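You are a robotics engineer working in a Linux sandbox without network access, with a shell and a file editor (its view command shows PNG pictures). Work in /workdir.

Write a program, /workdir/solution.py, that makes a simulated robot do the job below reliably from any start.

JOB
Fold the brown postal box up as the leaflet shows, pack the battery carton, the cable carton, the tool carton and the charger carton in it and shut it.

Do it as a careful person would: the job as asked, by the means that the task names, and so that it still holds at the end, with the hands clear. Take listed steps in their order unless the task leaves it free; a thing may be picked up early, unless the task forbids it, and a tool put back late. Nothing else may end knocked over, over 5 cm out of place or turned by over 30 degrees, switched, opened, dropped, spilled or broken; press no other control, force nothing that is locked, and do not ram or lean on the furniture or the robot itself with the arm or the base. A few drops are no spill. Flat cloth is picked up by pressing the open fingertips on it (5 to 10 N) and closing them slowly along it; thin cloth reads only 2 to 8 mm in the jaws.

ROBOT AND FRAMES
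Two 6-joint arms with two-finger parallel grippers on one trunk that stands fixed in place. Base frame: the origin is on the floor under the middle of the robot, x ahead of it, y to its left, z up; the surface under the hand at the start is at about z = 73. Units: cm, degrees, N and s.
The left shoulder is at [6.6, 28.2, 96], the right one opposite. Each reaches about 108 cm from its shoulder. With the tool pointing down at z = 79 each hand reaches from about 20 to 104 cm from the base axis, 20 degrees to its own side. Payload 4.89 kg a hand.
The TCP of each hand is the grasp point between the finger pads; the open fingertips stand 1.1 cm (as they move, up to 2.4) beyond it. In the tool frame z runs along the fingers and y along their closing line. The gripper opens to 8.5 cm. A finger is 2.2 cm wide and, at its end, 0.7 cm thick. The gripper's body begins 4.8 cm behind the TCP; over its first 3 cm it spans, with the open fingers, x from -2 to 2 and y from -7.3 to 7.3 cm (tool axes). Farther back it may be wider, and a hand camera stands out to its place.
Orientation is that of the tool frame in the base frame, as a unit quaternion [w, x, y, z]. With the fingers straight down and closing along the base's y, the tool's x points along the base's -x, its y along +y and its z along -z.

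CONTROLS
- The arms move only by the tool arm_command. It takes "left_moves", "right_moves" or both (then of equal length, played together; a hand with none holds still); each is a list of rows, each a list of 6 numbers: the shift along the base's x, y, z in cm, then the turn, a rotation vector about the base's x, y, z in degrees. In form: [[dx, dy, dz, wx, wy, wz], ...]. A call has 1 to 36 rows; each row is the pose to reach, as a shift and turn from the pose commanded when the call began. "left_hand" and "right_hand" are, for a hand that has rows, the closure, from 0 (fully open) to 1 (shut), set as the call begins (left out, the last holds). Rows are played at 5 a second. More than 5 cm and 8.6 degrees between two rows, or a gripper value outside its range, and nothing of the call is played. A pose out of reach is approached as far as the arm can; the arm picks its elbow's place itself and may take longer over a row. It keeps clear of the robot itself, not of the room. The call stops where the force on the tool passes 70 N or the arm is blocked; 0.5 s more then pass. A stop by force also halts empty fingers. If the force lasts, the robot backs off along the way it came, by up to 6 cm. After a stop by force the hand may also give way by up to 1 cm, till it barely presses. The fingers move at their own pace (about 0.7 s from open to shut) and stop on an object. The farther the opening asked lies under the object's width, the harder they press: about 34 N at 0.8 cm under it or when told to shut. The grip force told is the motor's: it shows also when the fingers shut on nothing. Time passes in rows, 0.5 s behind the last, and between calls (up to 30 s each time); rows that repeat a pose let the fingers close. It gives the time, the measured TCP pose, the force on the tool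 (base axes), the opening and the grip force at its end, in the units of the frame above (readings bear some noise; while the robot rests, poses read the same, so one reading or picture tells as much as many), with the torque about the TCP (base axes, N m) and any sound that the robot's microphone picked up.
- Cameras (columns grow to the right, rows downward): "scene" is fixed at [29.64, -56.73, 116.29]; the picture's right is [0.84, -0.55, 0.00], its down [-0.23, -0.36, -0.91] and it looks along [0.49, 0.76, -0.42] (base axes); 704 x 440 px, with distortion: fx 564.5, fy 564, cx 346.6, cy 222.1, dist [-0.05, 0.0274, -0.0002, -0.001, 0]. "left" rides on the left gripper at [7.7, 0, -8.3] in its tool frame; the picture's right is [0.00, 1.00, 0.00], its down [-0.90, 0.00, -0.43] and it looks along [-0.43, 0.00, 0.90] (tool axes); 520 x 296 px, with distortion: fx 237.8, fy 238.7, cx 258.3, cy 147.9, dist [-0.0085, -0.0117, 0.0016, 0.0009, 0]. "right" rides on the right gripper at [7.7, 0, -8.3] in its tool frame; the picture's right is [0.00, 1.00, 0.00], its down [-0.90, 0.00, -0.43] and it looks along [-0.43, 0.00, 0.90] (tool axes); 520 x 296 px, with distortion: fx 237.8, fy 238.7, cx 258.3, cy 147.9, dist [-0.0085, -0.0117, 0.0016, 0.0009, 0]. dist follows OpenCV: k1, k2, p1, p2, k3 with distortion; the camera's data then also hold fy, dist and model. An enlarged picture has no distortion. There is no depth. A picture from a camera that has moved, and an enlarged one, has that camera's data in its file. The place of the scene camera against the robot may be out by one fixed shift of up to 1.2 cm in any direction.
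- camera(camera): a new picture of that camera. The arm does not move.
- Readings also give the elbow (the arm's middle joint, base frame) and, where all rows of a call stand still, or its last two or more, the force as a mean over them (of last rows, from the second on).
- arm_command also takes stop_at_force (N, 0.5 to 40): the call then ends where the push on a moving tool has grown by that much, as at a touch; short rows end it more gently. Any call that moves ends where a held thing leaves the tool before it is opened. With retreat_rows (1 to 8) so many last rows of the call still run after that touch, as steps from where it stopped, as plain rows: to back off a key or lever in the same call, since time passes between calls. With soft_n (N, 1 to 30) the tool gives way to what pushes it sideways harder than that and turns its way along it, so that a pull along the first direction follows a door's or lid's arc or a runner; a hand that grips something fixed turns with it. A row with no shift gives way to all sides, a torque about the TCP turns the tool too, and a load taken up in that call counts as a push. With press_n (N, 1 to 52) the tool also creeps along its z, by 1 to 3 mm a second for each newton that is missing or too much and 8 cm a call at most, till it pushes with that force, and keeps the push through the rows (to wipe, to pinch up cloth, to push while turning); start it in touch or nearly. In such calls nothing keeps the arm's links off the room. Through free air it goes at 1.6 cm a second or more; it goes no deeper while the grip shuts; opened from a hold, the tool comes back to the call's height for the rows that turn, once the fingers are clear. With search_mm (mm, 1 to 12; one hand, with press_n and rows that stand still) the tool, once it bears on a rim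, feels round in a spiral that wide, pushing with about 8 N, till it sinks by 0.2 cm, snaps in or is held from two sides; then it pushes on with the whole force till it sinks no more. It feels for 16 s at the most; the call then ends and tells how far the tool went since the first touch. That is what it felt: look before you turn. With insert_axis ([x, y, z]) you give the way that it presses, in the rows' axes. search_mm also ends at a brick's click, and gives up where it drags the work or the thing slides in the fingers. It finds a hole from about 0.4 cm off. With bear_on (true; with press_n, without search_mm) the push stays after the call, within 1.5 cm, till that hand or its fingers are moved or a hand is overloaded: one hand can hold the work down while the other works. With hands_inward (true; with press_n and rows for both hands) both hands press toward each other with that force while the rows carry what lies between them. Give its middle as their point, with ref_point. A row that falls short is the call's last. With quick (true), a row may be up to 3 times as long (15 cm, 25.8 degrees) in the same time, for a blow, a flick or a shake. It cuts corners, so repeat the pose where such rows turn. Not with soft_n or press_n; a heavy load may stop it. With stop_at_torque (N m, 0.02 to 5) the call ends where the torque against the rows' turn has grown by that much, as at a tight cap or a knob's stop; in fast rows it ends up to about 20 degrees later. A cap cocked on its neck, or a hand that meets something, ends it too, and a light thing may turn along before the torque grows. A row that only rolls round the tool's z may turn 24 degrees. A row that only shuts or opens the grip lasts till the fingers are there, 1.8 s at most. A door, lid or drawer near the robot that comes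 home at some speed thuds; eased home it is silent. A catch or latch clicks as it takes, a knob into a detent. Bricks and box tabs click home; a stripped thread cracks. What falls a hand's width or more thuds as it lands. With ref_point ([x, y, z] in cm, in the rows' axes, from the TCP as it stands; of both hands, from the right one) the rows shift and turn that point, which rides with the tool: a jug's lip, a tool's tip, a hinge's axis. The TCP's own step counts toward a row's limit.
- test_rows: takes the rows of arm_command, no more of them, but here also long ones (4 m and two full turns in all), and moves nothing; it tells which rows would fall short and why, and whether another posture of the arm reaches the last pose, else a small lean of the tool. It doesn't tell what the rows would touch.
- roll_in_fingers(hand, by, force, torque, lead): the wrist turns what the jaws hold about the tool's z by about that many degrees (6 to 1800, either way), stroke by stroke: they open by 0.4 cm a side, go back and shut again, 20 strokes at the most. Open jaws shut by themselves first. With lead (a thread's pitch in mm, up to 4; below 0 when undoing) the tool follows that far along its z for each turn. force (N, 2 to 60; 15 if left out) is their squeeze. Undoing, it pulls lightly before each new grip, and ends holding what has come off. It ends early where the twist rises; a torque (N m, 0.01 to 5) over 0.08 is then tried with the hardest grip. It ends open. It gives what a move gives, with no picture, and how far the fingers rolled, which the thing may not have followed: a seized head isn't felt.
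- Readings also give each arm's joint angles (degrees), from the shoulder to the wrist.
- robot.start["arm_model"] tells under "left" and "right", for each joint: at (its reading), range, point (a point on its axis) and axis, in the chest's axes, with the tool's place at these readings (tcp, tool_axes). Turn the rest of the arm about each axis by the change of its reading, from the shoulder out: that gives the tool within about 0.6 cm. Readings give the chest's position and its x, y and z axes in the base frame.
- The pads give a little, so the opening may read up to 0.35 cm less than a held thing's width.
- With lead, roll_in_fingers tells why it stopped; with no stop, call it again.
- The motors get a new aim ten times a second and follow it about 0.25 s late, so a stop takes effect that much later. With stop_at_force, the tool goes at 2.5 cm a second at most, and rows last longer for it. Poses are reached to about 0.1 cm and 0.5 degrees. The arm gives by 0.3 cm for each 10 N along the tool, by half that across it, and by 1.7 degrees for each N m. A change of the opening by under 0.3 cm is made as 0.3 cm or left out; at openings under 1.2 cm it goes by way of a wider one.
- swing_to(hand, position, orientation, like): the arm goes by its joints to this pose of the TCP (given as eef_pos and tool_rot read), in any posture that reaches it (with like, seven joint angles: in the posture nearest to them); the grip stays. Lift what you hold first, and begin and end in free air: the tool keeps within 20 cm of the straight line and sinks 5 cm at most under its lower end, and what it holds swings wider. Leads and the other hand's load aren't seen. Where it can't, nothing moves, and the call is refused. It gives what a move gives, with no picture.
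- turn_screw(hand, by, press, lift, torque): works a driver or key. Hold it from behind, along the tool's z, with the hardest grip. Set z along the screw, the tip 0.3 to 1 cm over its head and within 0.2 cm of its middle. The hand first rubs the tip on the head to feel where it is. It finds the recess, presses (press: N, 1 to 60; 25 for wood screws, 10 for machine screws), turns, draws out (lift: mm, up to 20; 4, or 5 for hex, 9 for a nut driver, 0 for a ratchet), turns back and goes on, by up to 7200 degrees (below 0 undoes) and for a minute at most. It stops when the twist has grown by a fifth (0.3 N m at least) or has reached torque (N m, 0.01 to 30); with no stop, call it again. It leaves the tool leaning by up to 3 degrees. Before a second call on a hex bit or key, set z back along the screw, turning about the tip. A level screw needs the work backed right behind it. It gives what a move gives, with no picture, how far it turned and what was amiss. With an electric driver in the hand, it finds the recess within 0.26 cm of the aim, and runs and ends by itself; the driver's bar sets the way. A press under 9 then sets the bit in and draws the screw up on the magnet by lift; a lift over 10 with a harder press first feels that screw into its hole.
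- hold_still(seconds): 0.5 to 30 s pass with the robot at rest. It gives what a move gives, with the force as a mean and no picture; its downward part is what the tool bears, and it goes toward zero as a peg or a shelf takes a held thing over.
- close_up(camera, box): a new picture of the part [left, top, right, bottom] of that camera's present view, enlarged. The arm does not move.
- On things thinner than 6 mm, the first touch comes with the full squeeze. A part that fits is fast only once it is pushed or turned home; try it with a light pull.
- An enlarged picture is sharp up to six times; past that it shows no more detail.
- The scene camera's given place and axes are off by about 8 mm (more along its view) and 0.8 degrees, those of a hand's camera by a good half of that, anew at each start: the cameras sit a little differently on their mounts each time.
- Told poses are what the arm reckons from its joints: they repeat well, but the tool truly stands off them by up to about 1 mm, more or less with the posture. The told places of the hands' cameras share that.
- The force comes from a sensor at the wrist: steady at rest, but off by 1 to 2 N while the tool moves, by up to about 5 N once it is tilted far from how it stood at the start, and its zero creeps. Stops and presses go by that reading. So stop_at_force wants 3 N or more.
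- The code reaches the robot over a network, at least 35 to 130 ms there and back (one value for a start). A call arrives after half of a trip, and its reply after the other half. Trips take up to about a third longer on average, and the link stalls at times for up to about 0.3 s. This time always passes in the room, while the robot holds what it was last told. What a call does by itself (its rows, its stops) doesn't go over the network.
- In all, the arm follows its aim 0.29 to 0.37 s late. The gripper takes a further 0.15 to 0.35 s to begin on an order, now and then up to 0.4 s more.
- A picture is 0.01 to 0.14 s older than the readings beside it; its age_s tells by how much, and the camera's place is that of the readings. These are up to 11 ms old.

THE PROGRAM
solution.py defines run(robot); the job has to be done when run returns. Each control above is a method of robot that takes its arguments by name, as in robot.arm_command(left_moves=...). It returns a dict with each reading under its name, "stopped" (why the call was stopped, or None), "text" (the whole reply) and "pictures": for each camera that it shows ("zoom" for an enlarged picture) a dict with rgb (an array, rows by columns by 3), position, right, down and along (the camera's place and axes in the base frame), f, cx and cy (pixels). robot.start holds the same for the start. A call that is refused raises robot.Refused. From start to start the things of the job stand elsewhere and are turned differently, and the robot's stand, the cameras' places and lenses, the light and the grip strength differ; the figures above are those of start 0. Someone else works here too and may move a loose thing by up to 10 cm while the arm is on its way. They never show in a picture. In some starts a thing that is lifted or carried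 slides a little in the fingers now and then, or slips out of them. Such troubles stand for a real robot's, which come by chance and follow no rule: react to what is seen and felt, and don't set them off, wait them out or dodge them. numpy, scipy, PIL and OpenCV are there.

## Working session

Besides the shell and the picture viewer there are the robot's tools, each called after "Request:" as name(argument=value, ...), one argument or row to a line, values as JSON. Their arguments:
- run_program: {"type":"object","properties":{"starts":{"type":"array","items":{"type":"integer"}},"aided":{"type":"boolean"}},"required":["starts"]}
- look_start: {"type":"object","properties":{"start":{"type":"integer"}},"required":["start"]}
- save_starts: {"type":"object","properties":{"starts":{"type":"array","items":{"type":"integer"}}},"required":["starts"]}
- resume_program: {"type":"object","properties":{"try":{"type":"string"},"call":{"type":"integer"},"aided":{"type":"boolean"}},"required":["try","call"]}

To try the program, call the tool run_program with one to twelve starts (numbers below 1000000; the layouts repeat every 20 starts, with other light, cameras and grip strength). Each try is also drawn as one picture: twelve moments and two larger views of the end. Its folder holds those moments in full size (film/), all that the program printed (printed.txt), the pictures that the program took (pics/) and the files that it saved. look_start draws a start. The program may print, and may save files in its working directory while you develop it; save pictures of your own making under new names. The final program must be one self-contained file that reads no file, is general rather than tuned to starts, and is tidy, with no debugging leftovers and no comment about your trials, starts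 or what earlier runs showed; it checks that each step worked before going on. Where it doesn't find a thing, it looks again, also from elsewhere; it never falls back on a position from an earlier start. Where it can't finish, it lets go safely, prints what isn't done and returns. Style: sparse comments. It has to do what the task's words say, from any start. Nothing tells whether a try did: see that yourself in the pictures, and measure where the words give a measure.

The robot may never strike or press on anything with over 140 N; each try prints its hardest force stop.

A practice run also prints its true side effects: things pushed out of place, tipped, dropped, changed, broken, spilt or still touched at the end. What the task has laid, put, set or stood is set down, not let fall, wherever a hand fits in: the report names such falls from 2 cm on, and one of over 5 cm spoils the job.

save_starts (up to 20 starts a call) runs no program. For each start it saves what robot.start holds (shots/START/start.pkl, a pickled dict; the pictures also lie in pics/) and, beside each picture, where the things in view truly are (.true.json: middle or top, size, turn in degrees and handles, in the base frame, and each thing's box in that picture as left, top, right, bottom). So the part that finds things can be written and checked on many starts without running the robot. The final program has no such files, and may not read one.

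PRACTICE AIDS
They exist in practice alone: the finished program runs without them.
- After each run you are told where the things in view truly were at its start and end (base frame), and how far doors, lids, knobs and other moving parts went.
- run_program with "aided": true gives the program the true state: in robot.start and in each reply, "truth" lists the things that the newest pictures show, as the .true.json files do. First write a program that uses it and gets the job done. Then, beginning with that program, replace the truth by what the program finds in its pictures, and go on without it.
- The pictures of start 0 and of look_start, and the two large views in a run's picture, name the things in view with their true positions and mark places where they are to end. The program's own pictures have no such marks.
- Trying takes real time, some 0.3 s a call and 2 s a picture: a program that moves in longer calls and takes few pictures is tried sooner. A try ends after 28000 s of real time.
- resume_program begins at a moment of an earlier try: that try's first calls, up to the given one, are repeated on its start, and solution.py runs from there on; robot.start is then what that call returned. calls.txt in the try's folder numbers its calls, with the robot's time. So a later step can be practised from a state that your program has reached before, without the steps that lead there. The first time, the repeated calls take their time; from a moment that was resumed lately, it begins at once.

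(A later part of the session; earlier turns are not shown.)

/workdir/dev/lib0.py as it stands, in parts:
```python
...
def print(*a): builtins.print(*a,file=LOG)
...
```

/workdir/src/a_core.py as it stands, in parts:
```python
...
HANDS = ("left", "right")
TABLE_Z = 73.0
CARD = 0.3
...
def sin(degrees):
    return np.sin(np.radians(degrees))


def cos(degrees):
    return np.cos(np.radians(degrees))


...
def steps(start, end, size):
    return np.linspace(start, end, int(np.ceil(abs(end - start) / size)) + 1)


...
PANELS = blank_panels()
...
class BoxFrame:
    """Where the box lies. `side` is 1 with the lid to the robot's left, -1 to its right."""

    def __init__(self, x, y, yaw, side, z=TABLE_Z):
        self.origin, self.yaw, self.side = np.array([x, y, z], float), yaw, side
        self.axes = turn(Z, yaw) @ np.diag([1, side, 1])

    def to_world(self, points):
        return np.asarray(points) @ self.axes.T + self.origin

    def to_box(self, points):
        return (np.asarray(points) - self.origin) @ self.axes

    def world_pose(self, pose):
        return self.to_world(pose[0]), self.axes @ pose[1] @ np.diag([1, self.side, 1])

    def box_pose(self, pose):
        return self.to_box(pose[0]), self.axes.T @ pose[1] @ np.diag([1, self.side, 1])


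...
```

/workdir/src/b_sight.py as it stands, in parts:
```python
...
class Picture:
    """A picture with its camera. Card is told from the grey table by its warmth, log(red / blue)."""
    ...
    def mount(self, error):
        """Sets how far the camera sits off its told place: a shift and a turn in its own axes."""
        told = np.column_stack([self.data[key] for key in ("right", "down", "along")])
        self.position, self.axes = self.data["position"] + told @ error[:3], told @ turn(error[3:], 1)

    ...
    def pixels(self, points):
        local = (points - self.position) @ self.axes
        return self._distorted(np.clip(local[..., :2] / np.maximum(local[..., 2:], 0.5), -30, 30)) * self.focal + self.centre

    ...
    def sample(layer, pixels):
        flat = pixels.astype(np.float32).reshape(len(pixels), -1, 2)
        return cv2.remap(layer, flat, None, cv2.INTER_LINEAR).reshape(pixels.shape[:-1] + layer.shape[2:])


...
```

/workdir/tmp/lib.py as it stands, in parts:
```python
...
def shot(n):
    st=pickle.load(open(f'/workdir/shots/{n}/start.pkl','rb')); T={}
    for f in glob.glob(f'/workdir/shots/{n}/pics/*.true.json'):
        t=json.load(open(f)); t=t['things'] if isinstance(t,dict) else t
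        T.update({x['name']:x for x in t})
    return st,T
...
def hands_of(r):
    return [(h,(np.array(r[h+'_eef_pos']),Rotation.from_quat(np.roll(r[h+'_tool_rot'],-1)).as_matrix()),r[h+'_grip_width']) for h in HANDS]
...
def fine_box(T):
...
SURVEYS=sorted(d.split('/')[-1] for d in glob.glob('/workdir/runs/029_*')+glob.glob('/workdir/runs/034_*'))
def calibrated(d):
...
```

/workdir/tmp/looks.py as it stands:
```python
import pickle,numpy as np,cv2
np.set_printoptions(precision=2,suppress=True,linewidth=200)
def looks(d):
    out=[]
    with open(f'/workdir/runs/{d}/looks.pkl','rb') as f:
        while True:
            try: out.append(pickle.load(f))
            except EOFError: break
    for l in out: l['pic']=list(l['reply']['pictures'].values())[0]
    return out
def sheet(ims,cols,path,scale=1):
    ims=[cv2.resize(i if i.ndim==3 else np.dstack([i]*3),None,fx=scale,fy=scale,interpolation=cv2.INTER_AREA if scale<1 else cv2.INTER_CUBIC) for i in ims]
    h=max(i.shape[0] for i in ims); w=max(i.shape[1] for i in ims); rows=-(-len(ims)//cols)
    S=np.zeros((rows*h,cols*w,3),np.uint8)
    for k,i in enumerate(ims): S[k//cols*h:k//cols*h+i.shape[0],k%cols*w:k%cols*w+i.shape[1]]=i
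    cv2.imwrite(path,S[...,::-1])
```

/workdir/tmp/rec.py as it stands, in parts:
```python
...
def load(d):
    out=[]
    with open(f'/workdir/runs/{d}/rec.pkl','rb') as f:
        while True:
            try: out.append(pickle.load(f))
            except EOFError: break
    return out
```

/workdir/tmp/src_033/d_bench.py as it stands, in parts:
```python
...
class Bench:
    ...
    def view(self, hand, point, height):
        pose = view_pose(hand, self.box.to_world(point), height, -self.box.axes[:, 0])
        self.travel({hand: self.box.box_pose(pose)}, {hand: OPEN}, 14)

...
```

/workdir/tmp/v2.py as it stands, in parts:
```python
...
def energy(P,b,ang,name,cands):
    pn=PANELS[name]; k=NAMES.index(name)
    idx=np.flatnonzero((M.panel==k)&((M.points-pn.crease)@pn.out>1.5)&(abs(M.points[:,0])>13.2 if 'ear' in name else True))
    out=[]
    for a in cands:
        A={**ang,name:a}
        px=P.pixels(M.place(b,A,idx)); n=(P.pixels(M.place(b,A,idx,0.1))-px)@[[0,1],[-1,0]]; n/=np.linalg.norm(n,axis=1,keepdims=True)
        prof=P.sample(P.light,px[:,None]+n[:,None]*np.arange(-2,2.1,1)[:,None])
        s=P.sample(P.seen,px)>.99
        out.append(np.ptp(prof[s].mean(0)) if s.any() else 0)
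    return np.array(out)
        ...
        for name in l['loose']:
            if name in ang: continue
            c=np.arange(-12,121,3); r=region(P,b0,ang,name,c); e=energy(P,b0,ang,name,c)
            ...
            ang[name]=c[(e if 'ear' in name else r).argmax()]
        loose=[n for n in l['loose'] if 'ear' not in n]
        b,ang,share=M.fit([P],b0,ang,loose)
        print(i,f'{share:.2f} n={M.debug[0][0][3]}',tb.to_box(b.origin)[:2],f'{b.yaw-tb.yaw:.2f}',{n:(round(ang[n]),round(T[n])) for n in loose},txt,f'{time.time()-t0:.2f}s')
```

```bash
cd /workdir/tmp && sed -i "s/'ear' in name/name.endswith(' ear')/g; s/if 'ear' not in n\]/if not n.endswith(' ear')]+[n for n in NAMES if n.endswith(' ear') and ang.get(n,0)<30 and ang.get(PANELS[n].parent,0)>45]/; s/if name in ang: continue/if ang.get(name,0)>40: continue/; s/{n:(round(ang\[n\]),round(T\[n\])) for n in loose}/' '.join(f'{n.title()}'.translate({c:None for c in [32,*range(97,123)]})+f'={ang[n]:.0f}\/{T[n]:.0f}' for n in loose)/" v2.py && python3 v2.py
```

```text
029_start10
8 0.96 n=327 [0.07 0.02] 0.03   0.06s
9 0.95 n=322 [0.04 0.04] 0.10 NS=88/87 NFE=-13/-13 NBE=-13/-13  [near side: true 87 region 90 energy 87 (0.22 vs 0.10)] 0.23s
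10 0.96 n=338 [0.05 0.03] 0.09 NFE=-13/-13 NBE=-13/-13  0.07s
11 0.96 n=319 [0.05 0.04] -0.01 FS=87/85 NFE=-13/-13 NBE=-13/-13 FFE=-8/-8 FBE=-8/-8  [far side: true 85 region 87 energy 84 (0.18 vs 0.14)] 0.23s
12 0.97 n=310 [0.06 0.03] -0.12 NS=88/87 FS=87/85 NFE=-13/-13 NBE=-13/-13 FFE=-8/-8 FBE=-9/-8  0.09s
13 0.92 n=269 [0.1  0.06] 0.05 NS=83/82 FS=81/80 NFE=28/89 NBE=-13/-13 FFE=37/90 FBE=-8/-8  [near front ear: true 89 region 117 energy 18 (0.13 vs 0.12)] [far front ear: true 90 region 111 energy 27 (0.21 vs 0.20)] 0.38s
14 0.91 n=272 [0.05 0.05] 0.09 NS=84/82 FS=81/80 NFE=35/89 NBE=-12/-13 FBE=-8/-8  0.11s
15 0.91 n=267 [0.07 0.02] 0.21 NS=82/81 FS=80/79  [near back ear: true 89 region 114 energy 93 (0.72 vs 0.13)] [far back ear: true 90 region 84 energy 93 (0.48 vs 0.12)] 0.33s
16 0.90 n=286 [0.05 0.04] 0.07 NS=82/81 FS=80/79  0.07s
33 0.96 n=265 [0.08 0.03] -0.04   0.06s
34 0.93 n=281 [0.13 0.1 ] 0.15   0.07s
35 0.92 n=264 [0.09 0.11] 0.12 NW=52/50  [near wing: true 50 region 54 energy -3 (0.26 vs 0.21)] 0.24s
36 0.93 n=248 [0.12 0.11] 0.09 FW=51/49  [far wing: true 49 region 54 energy 42 (0.21 vs 0.21)] 0.19s
37 0.89 n=226 [0.14 0.1 ] 0.09   0.06s
38 0.87 n=167 [0.13 0.08] 0.18 F=91/91  [flap: true 91 region 90 energy 90 (0.33 vs 0.08)] 0.19s
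029_start2
8 0.97 n=339 [-0.04  0.13] -0.15   0.06s
9 0.95 n=325 [-0.07  0.12] -0.20 NS=88/87 NFE=-13/-13 NBE=-13/-13  [near side: true 87 region 87 energy 102 (0.21 vs 0.19)] 0.22s
10 0.95 n=342 [-0.06  0.14] -0.07 NFE=-13/-13 NBE=-14/-13  0.07s
11 0.95 n=316 [-0.03  0.15] -0.23 FS=87/85 NFE=-13/-13 NBE=-14/-13 FFE=-9/-8 FBE=-9/-8  [far side: true 85 region 87 energy 81 (0.13 vs 0.12)] 0.24s
12 0.96 n=329 [-0.08  0.14] -0.20 NS=88/87 FS=86/85 NFE=-12/-13 NBE=-13/-13 FFE=-9/-8 FBE=-9/-8  0.10s
13 0.96 n=327 [-0.07  0.12] -0.17 NS=83/82 FS=81/80 NBE=-14/-13 FBE=-8/-8  [near front ear: true 90 region 84 energy 96 (0.34 vs 0.15)] [far front ear: true 88 region 87 energy 84 (0.19 vs 0.13)] 0.37s
14 0.96 n=294 [-0.07  0.06] -0.22 NS=83/82 FS=81/80 NBE=-13/-13 FBE=-8/-8  0.09s
15 0.96 n=294 [-0.08  0.09] -0.21 NS=82/81 FS=80/79  [near back ear: true 89 region 117 energy 93 (0.59 vs 0.14)] [far back ear: true 89 region 117 energy 90 (0.42 vs 0.20)] 0.35s
16 0.95 n=307 [-0.09  0.11] -0.11 NS=82/81 FS=79/79  0.07s
33 0.96 n=260 [0.02 0.09] -0.21   0.06s
34 0.93 n=279 [0.02 0.11] -0.17   0.06s
35 0.92 n=262 [0.01 0.13] -0.12 NW=51/50  [near wing: true 50 region 51 energy 48 (0.47 vs 0.38)] 0.20s
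36 0.92 n=255 [-0.    0.14] -0.08 FW=52/49  [far wing: true 49 region 54 energy 54 (0.20 vs 0.19)] 0.20s
37 0.94 n=221 [0.05 0.11] -0.18   0.05s
38 0.89 n=160 [-0.03  0.08] -0.12 F=86/92  [flap: true 92 region 84 energy 78 (0.22 vs 0.05)] 0.20s
029_start5
8 0.97 n=338 [0.03 0.03] 0.15   0.06s
9 0.96 n=318 [ 0.01 -0.01] -0.01 NS=88/87 NFE=-12/-13 NBE=-13/-13  [near side: true 87 region 87 energy 87 (0.19 vs 0.08)] 0.23s
10 0.96 n=307 [0.04 0.02] -0.07 NFE=-13/-13 NBE=-13/-13  0.07s
11 0.96 n=327 [0.04 0.03] 0.10 FS=87/86 NFE=-13/-13 NBE=-13/-13 FFE=-10/-10 FBE=-11/-10  [far side: true 86 region 87 energy 84 (0.20 vs 0.13)] 0.23s
12 0.96 n=320 [-0.01  0.01] 0.05 NS=88/87 FS=87/86 NFE=-13/-13 NBE=-13/-13 FFE=-10/-10 FBE=-11/-10  0.09s
13 0.94 n=303 [ 0.04 -0.  ] 0.11 NS=84/82 FS=83/81 NBE=-13/-13 FBE=-11/-10  [near front ear: true 89 region 105 energy 93 (0.16 vs 0.15)] [far front ear: true 89 region 96 energy 30 (0.20 vs 0.14)] 0.35s
14 0.93 n=269 [-0.02 -0.07] 0.05 NS=84/82 FS=82/81 NBE=-13/-13 FBE=-10/-10  0.08s
15 0.93 n=277 [-0.03 -0.06] 0.11 NS=84/82 FS=81/80  [near back ear: true 89 region 117 energy 96 (0.76 vs 0.14)] [far back ear: true 89 region 108 energy 96 (0.51 vs 0.12)] 0.32s
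16 0.93 n=287 [0.01 0.01] 0.06 NS=84/82 FS=81/80  0.07s
33 0.96 n=263 [ 0.05 -0.03] 0.07   0.05s
34 0.90 n=259 [0.04 0.02] 0.20   0.06s
029_start0
8 0.94 n=330 [-0.02  0.08] 0.12   0.06s
9 0.89 n=266 [-0.02  0.09] -0.02 NS=89/87 NFE=9/-13 NBE=-12/-13  [near side: true 87 region 90 energy 96 (0.26 vs 0.04)] 0.25s
10 0.91 n=296 [-0.16 -0.01] 0.05 NFE=8/-13 NBE=-13/-13  0.08s
11 0.91 n=292 [-0.13 -0.03] 0.05 FS=86/84 NFE=7/-13 NBE=-13/-13 FFE=-6/-6 FBE=-6/-6  [far side: true 84 region 87 energy 87 (0.13 vs 0.12)] 0.24s
12 0.90 n=291 [-0.03  0.09] 0.03 NS=89/87 FS=86/84 NFE=15/-13 NBE=-13/-13 FFE=-6/-6 FBE=-6/-5  0.11s
13 0.93 n=316 [-0.01  0.03] 0.06 NS=84/82 FS=79/77 NBE=-13/-13 FBE=-5/-5  [near front ear: true 90 region 99 energy 96 (0.37 vs 0.12)] [far front ear: true 90 region 108 energy 93 (0.24 vs 0.13)] 0.35s
14 0.94 n=286 [-0.09 -0.03] 0.07 NS=84/82 FS=79/77 NBE=-12/-13 FBE=-5/-5  0.08s
15 0.95 n=287 [-0.11 -0.05] 0.06 NS=82/81 FS=79/78  [near back ear: true 89 region 111 energy 93 (0.53 vs 0.16)] [far back ear: true 89 region 84 energy 69 (0.16 vs 0.12)] 0.35s
16 0.90 n=296 [-0.05  0.05] 0.17 NS=83/81 FS=79/78  0.07s
33 0.01 n=273 [11.75  9.27] 16.14   0.06s
34 0.91 n=266 [-0.09  0.02] 0.07   0.06s
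35 0.91 n=248 [-0.07  0.05] 0.04 NW=51/50  [near wing: true 50 region 48 energy 48 (0.85 vs 0.75)] 0.20s
```

```bash
cd /workdir/tmp && cat > v3.py <<'E'
from lib import *
ims=[]
for d in ['029_start10','029_start2','029_start5','029_start0']:
    L,b,m=calibrated(d)
    for i in (12,13,15,16):
        l=L[i]; P=l['P']; tb=fine_box(l['T']); c=P.pixels(tb.to_world([[0,-5 if i!=15 else 2,0]]))[0].astype(int)
        im=cv2.getRectSubPix(l['pic']['rgb'],(190,190),tuple(map(float,c))); ims.append(im)
sheet(ims,4,'a.png',1.9)
E
python3 v3.py
```

```text
(no output)
```

View /workdir/tmp/a.png

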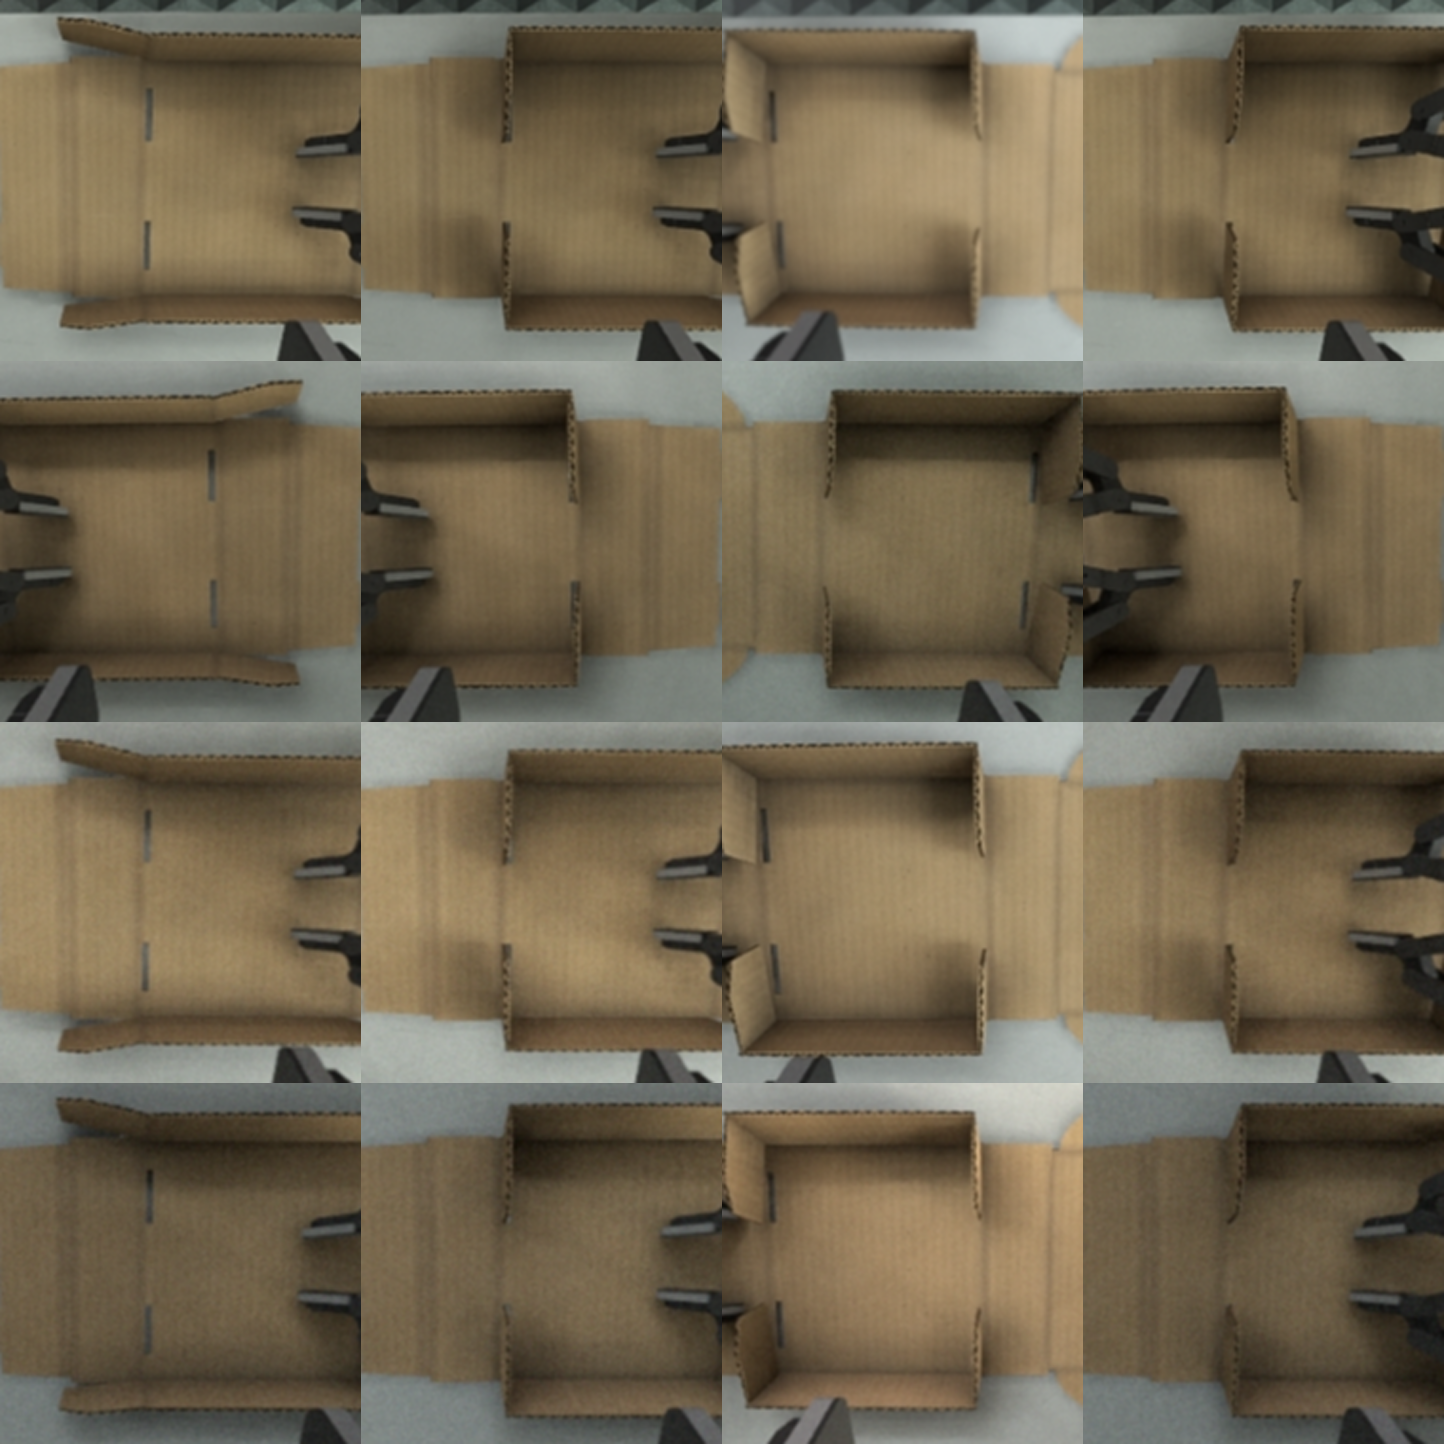

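```bash
cd /workdir/tmp && cat >> lib.py <<'E'
def ready(d):
    import os
    f=f'/workdir/runs/{d}/ready.pkl'
    if not os.path.exists(f):
        L,b,m=calibrated(d)
        pickle.dump({h:np.median([l['P'].grey for l in L[:8] if l['hand']==h],0) for h in HANDS},open(f,'wb'))
    grey=pickle.load(open(f,'rb')); m,b=pickle.load(open(f'/workdir/runs/{d}/cal.pkl','rb'))
    from rec import load
    R={n:r for n,_,_,r in load(d) if 'left_eef_pos' in r}; L=looks(d)
    for l in L:
        l['r']=R[max(n for n in R if n<l['n'])]; l['P']=Picture(l['pic'],l['hand'],hands_of(l['r']),grey[l['hand']]); l['P'].mount(m[l['hand']])
    return L,BoxFrame(*b)
E
cat > v4.py <<'E'
from lib import *
ims=[]
for d in SURVEYS[:6]:
    L,b=ready(d); t=L[7]['T']['postal box leaflet']; print(d,t['centre'],t['yaw'],t['size'])
    ims+=[L[i]['pic']['rgb'] for i in (0,1)]
    ims.append(np.uint8(np.clip(L[0]['P'].warmth*600+100,0,255)))
sheet(ims,3,'a.png',0.85)
E
python3 v4.py
```

```text
Traceback (most recent call last):
  File "/workdir/tmp/v4.py", line 4, in <module>
    L,b=ready(d); t=L[7]['T']['postal box leaflet']; print(d,t['centre'],t['yaw'],t['size'])
                    ~~~~~~~~~^^^^^^^^^^^^^^^^^^^^^^
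KeyError: 'postal box leaflet'
```

View /workdir/tmp/a.png

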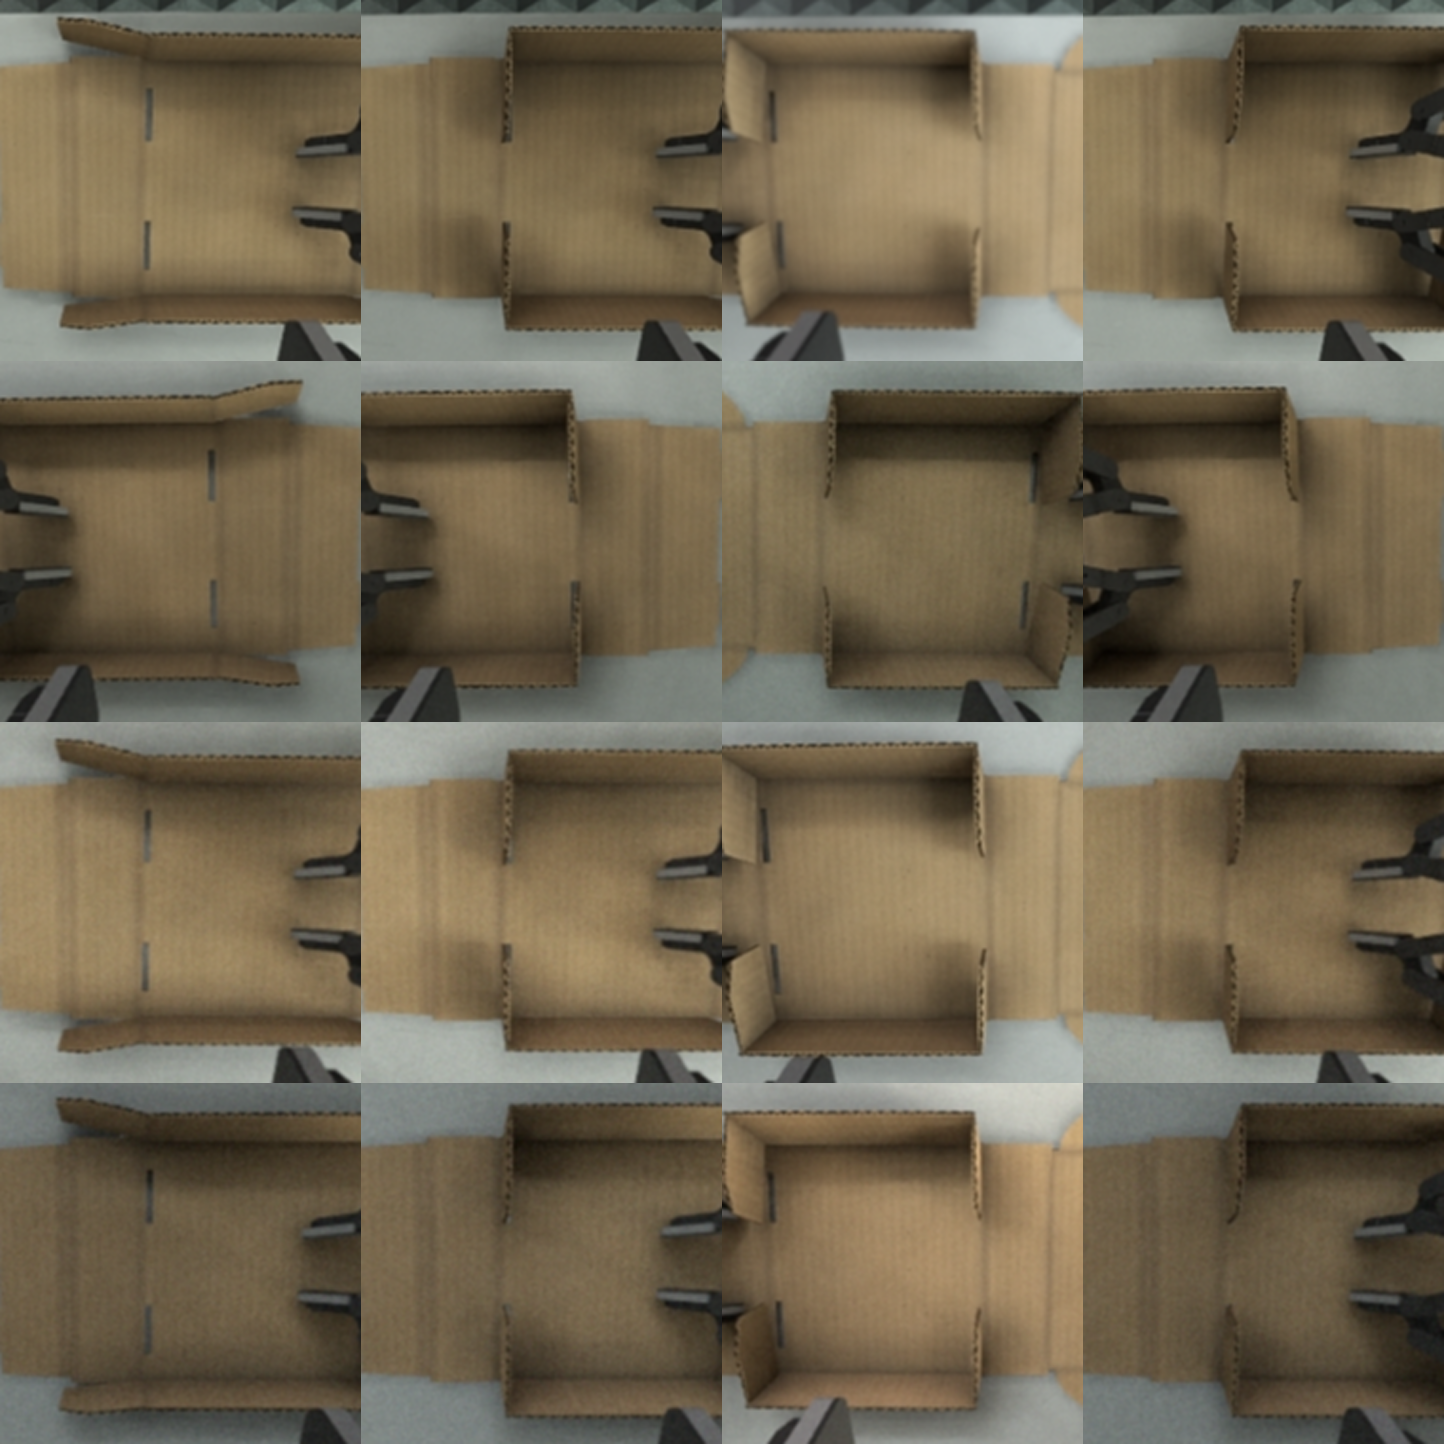

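```bash
cd /workdir/tmp && cat > v4.py <<'E'
from lib import *
ims=[]
for k,d in enumerate(SURVEYS):
    L,b=ready(d); t=L[7]['T'].get('postal box leaflet') or shot(int(d.split('start')[1])%20)[1].get('postal box leaflet'); print(d,b.origin[:2],round(b.yaw),t and (t['centre'],t['yaw']),[n for n in L[7]['T'] if 'leaf' in n])
    if k<4:
      ims+=[L[i]['pic']['rgb'] for i in (0,1)]
      ims.append(np.uint8(np.clip(L[0]['P'].warmth*600+100,0,255)))
sheet(ims,3,'a.png',0.85)
E
python3 v4.py
```

```text
029_start0 [67.06 10.67] 28 None []
029_start10 [71.25 -7.52] -2 None []
029_start2 [54.34 17.85] 5 ([79.0, 1.5, 86.3], -89.0) ['postal box leaflet']
029_start5 [52.49 -5.91] 14 ([78.4, 1.0, 86.3], -90.0) ['postal box leaflet']
034_start21 [56.64  6.88] 3 ([83.7, 8.4, 86.3], -89.0) ['postal box leaflet']
034_start23 [59.66  5.  ] 1 ([83.4, 9.4, 86.3], -88.0) ['postal box leaflet']
034_start24 [61.7  -2.71] 20 None []
034_start26 [ 61.02 -14.39] 12 ([87.1, -14.8, 86.3], -94.0) ['postal box leaflet']
034_start27 [67.33  2.47] -9 None []
034_start28 [58.64 -3.5 ] 30 ([88.3, 8.0, 86.3], -87.0) []
034_start29 [64.65 -5.91] 0 ([88.0, -1.0, 86.3], -91.0) ['postal box leaflet']
034_start31 [54.09  4.74] 1 ([79.0, 0.7, 86.3], -89.0) ['postal box leaflet']
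034_start33 [53.29 -9.13] 19 ([78.9, -0.6, 86.3], -89.0) ['postal box leaflet']
034_start34 [ 61.27 -14.84] 16 None []
034_start36 [ 57.79 -17.67] 1 ([83.5, -12.0, 86.3], -92.0) ['postal box leaflet']
034_start37 [ 63.14 -13.3 ] -4 None []
```

View /workdir/tmp/a.png

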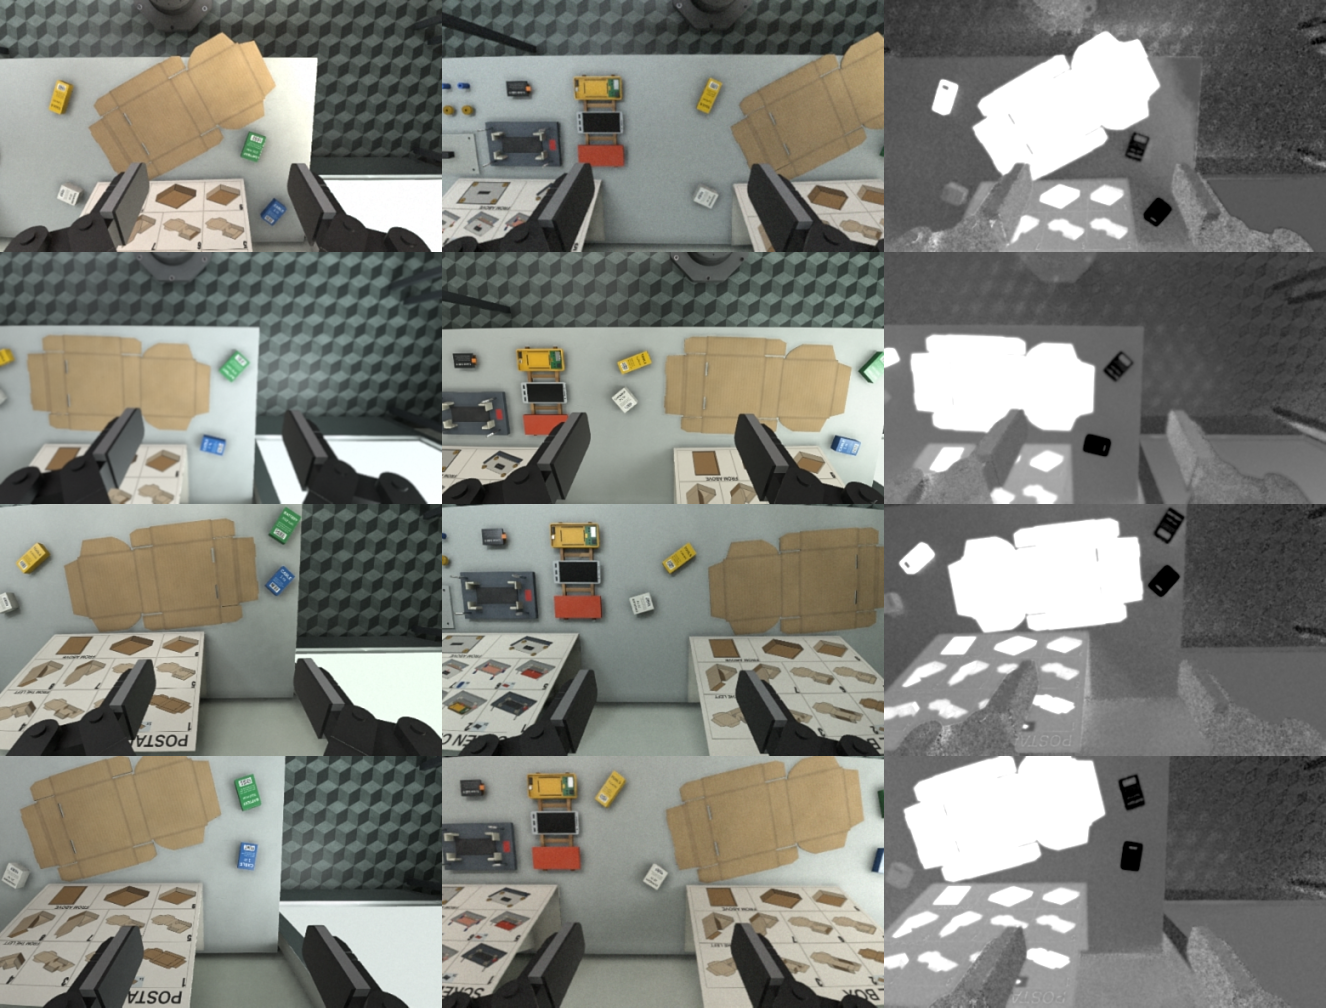

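```bash
cd /workdir/tmp && cat > v5.py <<'E'
from lib import *
ims=[]
for k,d in enumerate(SURVEYS):
    L,b=ready(d); t=L[7]['T']['charger carton']
    for i in (5,):
        P=L[i]['P']; c=tuple(map(float,P.pixels(np.array([t['centre']]))[0]))
        ims+=[cv2.getRectSubPix(L[i]['pic']['rgb'],(90,90),c),cv2.getRectSubPix(np.uint8(np.clip(P.warmth*900+100,0,255)),(90,90),c)]
sheet(ims,8,'a.png',1.9)
E
python3 v5.py
```

```text
(no output)
```

View /workdir/tmp/a.png

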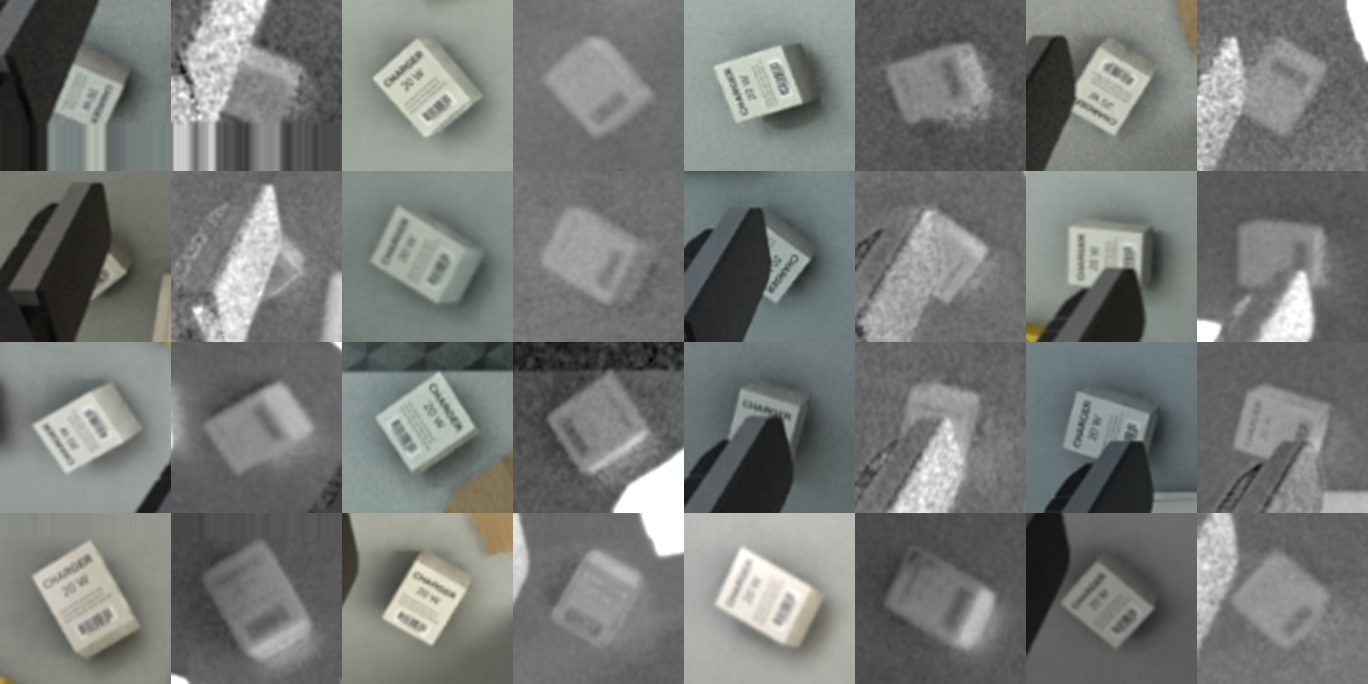

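```bash
cd /workdir/tmp && cat > v6.py <<'E'
from lib import *
L=looks('029_start2')
sheet([l['pic']['rgb'] for l in L if l['kind']=='carton'],4,'a.png',0.7)
E
python3 v6.py; grep -h -i -B1 -A3 "slip\|left the tool" /workdir/runs/029_start5/log.txt /workdir/runs/029_start0/log.txt | cut -c1-220 | tail -30
```

```text
#101 t=272 inner 65: [49.5 -6.1 0] LFe=90 RFe=90 T=97 I=52 L(1 2 34|3.6) R(-0 0 6|2.5)
#104 t=276 pinch: [49.5 -6.0 0] Ls=89 Rs=88 T=80 I=87 L(-2 3 39|3.6) R(1 -0 5|1.9) #102 stopped in row 3 (right hand): the held thing left the tool; the commanded pose is now the measured one
#106 t=280 rocked: [49.5 -6.0 0] Ls=88 F=90 T=69 I=107 L(-1 3 39|3.7) R(-1 -9 6|1.2)
#108 t=283 rocked: [49.5 -6.1 0] Ls=89 Rs=89 T=80 I=100 L(-2 2 39|3.6) R(-0 -1 3|0.9) #108 heard: click, click
#114 t=295 seated: [49.5 -6.1 0] T=90 I=89 L(-1 2 38|3.6) R(-0 1 19|0.0)
--
#100 t=272 inner 35: [66.4 9.8 0] Ls=92 Rs=92 LFe=102 RFe=102 F=90 T=89 I=17 L(1 0 33|3.7) R(-4 3 14|4.2)
#102 t=274 inner 50: [66.4 9.8 0] Ls=90 Rs=90 LFe=90 RFe=90 F=89 T=97 I=38 L(0 1 38|3.7) R(0 2 4|3.2) #101 stopped in row 2 (right hand): the held thing left the tool; the commanded pose is now the measured one
#103 t=276 inner 65: [66.4 9.8 0] T=98 I=50 L(0 0 38|3.7) R(1 2 5|2.6)
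#105 t=279 pinch: [66.4 9.8 0] Ls=88 Rs=88 T=75 I=96 L(0 1 37|3.7) R(-1 -5 7|1.7)
#107 t=282 rocked: [66.4 9.8 0] Ls=89 Rs=89 F=90 T=80 I=100 L(0 1 38|3.7) R(1 -5 5|0.9) #107 heard: click, click
```

View /workdir/tmp/a.png

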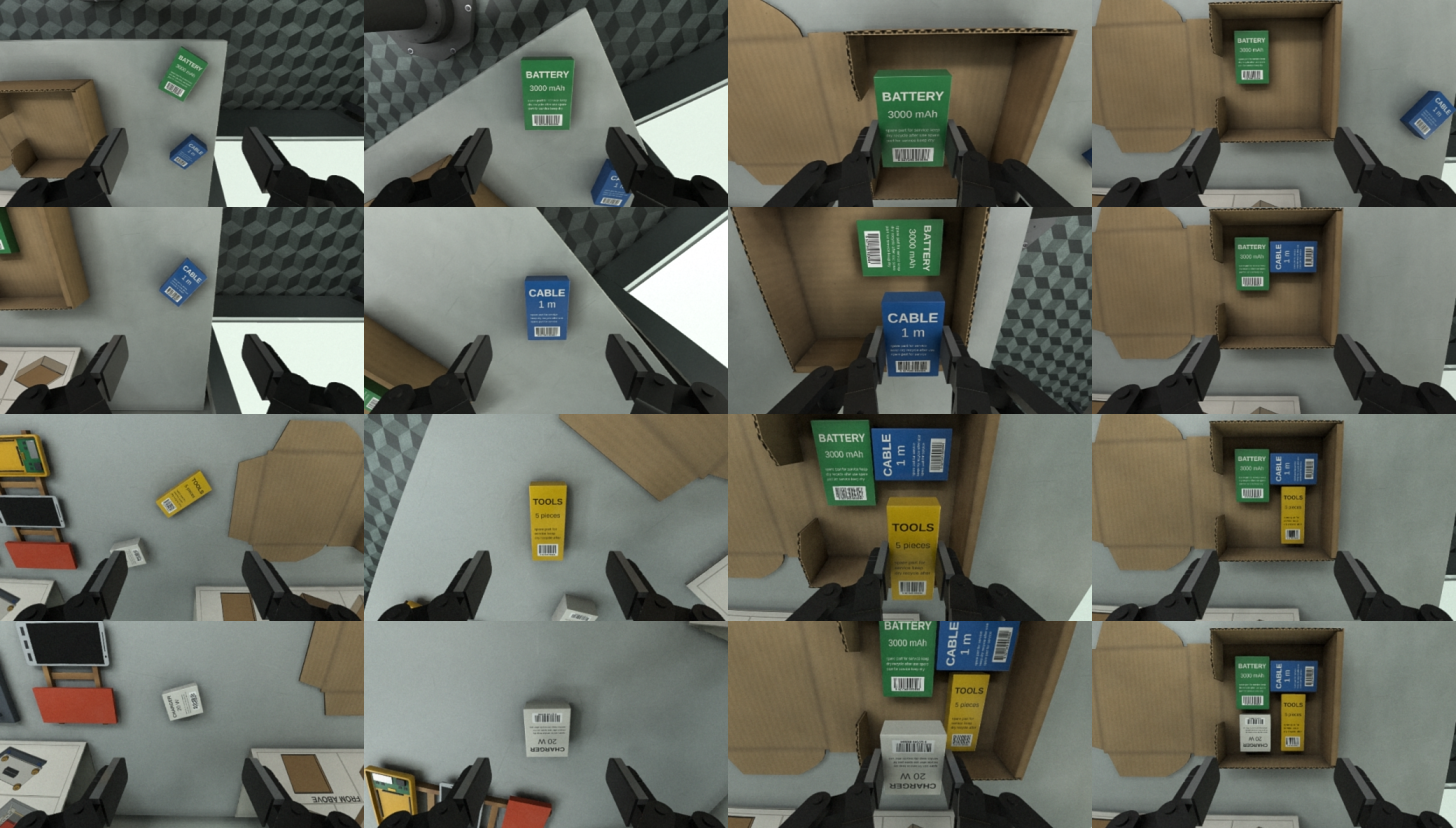

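```bash
cd /workdir && cat > src/c_things.py <<'E'


def level_grid(frame, span, cell, z=0.0):
    """World points of a square grid about a frame's origin; its rows count along u, its columns along v."""
    ticks = cell * np.arange(-round(span / cell), round(span / cell) + 1)
    return frame.to_world(np.stack(np.meshgrid(ticks, ticks, [z], indexing="ij"), -1)[:, :, 0])


class Leaflet(Frame):
    """The standing leaflet: the origin is the middle of its foot, and it leans back along u."""
    HALF_WIDTH, DEPTH, HEIGHT, LEAN = 21.0, 19.3, 26.5, 30

    @classmethod
    def find(cls, pictures, near):
        """Looks for a strip of cream paper with table before it and at both ends: (score, leaflet)."""
        cell, span = 0.4, 56
        grid = level_grid(Frame(*near[:2], 0), span, cell)
        paper = weight = 0
        for picture in pictures:
            warmth, seen = np.moveaxis(picture.sample(np.dstack([picture.warmth, picture.seen]), picture.pixels(grid)), 2, 0)
            paper += (seen > 0.99) * np.clip(1.3 - abs(warmth - 0.14) / 0.1, 0, 1)
            weight += seen > 0.99
        paper = np.float32((paper + 0.03) / (weight + 0.1))
        best = -np.inf, None
        for yaw in range(-12, 13):
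            u, v, _ = np.moveaxis(Frame(0, 0, yaw).to_box(level_grid(Frame(0, 0, 0), 26, cell)), 2, 0)
            strip = (u > 0) & (abs(v) < cls.HALF_WIDTH)
            template = np.float32((abs(u) < 1.6) & (abs(v) < cls.HALF_WIDTH + 4)) * np.where(strip, 1, -1)
            score = cv2.filter2D(paper, -1, template, borderType=cv2.BORDER_CONSTANT) / (template > 0).sum()
            score[np.linalg.norm(grid - near, axis=2) > 30] = 0
            if score.max() > best[0]:
                best = score.max(), cls(*grid.reshape(-1, 3)[score.argmax(), :2], yaw)
        return best

    def clearance(self, points):
        u, v, z = np.moveaxis(self.to_box(points), -1, 0)
        before = np.maximum(z * sin(self.LEAN) - u * cos(self.LEAN), z - self.HEIGHT)
        beside = abs(v) - self.HALF_WIDTH
        return np.where((before > 0) & (beside > 0), np.hypot(before, beside), np.maximum(before, beside))


class Carton:
    """`likeness` gives a layer of a picture that is higher on the carton than around it."""

    def __init__(self, name, size, slot, likeness):
        self.name, self.likeness = name, likeness
        self.length, self.width, self.height = size
        self.slot = np.array([*slot, CARD])

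    def _best(self, picture, layers, near, span, cell, yaws):
        band, best = max(round(0.3 / cell), 2), (-np.inf, near)
        for yaw in yaws:
            frame = Frame(*near.origin[:2], yaw, z=near.origin[2])
            grid = level_grid(frame, span + 5, cell)
            foot, top = (picture.sample(layers, picture.pixels(grid + z * Z)) for z in (0, self.height))
            toward_camera = (picture.position - grid) @ frame.axes
            sides = []
            for axis, across, along in ((0, self.length, self.width), (1, self.width, self.length)):
                def edge(view, side):
                    offsets = cell * np.arange(-round(across / 2 / cell) - band - 1, round(across / 2 / cell) + band + 2)
                    inside = (across / 2 - side * offsets) / (band * cell)
                    kernel = np.expand_dims(inside * np.exp(-2 * inside ** 2), 1 - axis)
                    kernel *= 2 / abs(kernel).sum()
                    step = cv2.filter2D(view[..., 0], -1, kernel)
                    step *= (cv2.filter2D(view[..., 1], -1, abs(kernel)) > 1.98) / (abs(step) + 0.12)
                    return cv2.blur(step, (int(0.9 * along / cell) | 1, 1)[::1 - 2 * axis])

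                sides += [np.maximum(edge(top, side), edge(foot, side) * (side * toward_camera[..., axis] > across / 2))
                          for side in (-1, 1)]
            score = (np.mean(sides, 0) + np.min(sides, 0)) / 2 * (np.linalg.norm(grid - near.origin, axis=2) <= span)
            if score.max() > best[0]:
                best = score.max(), Frame(*grid.reshape(-1, 3)[score.argmax(), :2], yaw, z=near.origin[2])
        return best

    def find(self, picture, near, span, twist=90):
        """The place within `span` of a frame at which all four edges show best: (score, frame)."""
        layers = np.dstack([self.likeness(picture), picture.seen]).astype(np.float32)
        near = self._best(picture, layers, near, span, 0.3, near.yaw + steps(-twist, twist, 10))[1]
        return self._best(picture, layers, near, 0.7, 0.08, near.yaw + steps(-min(twist, 8), min(twist, 8), 1.5))


# The slots leave room for the fingers beside the cartons packed before.
CARTONS = (
    Carton("battery", (7.4, 4.8, 1.7), (-3.6, 3.2), lambda p: 3 * np.clip(p.greenness - np.maximum(p.warmth, 0) / 2, 0, 0.3)),
    Carton("cable", (6.6, 4.2, 2.0), (4.0, 3.4), lambda p: 2 * np.clip(-p.warmth - abs(p.greenness), 0, 0.5)),
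    Carton("tool", (8.4, 3.4, 1.8), (-3.05, -2.7), lambda p: 3 * np.clip(np.minimum(p.greenness, p.warmth / 2), 0, 0.3)),
    Carton("charger", (5.4, 4.4, 2.4), (4.6, -2.7), lambda p: p.light - 3 * abs(p.warmth - 0.1) - 2 * abs(p.greenness)))
E
python3 - <<'E'
import re,glob
for f in glob.glob('/workdir/src/*.py')+glob.glob('/workdir/dev/aid.py')+['/workdir/tmp/lib.py','/workdir/tmp/v2.py']:
    s=open(f).read(); s=s.replace('BoxFrame','Frame'); open(f,'w').write(s)
s=open('/workdir/src/a_core.py').read()
s=s.replace('''"""Where the box lies. `side` is 1 with the lid to the robot's left, -1 to its right."""

    def __init__(self, x, y, yaw, side, z=TABLE_Z):''','''"""Where a thing lies. For the box, `side` is 1 with the lid to the robot's left, -1 to its right."""

    def __init__(self, x, y, yaw, side=1, z=TABLE_Z):''')
open('/workdir/src/a_core.py','w').write(s)
E
cd tmp; cat >> lib.py <<'E'
def tcarton(T,c):
    t=T[c.name+' carton']; return Frame(*t['centre'][:2],t['yaw']+90,z=t['centre'][2]-c.height/2)
def cerr(a,t): return np.r_[t.to_box(a.origin)[:2],(a.yaw-t.yaw+90)%180-90]
E
cat > v7.py <<'E'
from lib import *
for d in SURVEYS:
    L,b=ready(d); t=L[7]['T'].get('postal box leaflet') or shot(int(d.split('start')[1])%20)[1].get('postal box leaflet')
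    t0=time.time(); s,f=Leaflet.find([l['P'] for l in L[:8]],b.to_world([0,7,0])+17*U)
    far=min(f.clearance(b.to_world(p.outline)).min() for p in PANELS.values())
    txt=f'{d[4:]} {s:.2f} {f.origin[:2]} {f.yaw} gap {far:.1f} '+(f"err {f.to_box(t['centre'])[:2]-[9.65,0]} {f.yaw-t['yaw']-90}" if t else '')+f' {time.time()-t0:.1f}s |'
    t0=time.time()
    for c in CARTONS:
        tc=tcarton(L[7]['T'],c)
        for i in (0,1):
            s,a=c.find(L[i]['P'],Frame(64,(27,-27)[i],0),36); e=cerr(a,tc)
            txt+=f' {s:.2f}'+('*' if np.hypot(*e[:2])<1 and abs(e[2])<10 else '?' if np.hypot(*e[:2])<4 else ' ')
        txt+='|'
    print(txt,f'{time.time()-t0:.1f}s')
E
python3 v7.py
```

```text
Traceback (most recent call last):
  File "/workdir/tmp/v7.py", line 9, in <module>
    tc=tcarton(L[7]['T'],c)
  File "/workdir/tmp/lib.py", line 58, in tcarton
    t=T[c.name+' carton']; return Frame(*t['centre'][:2],t['yaw']+90,z=t['centre'][2]-c.height/2)
                                                                                      ^^^^^^^^
AttributeError: 'Carton' object has no attribute 'height'
```

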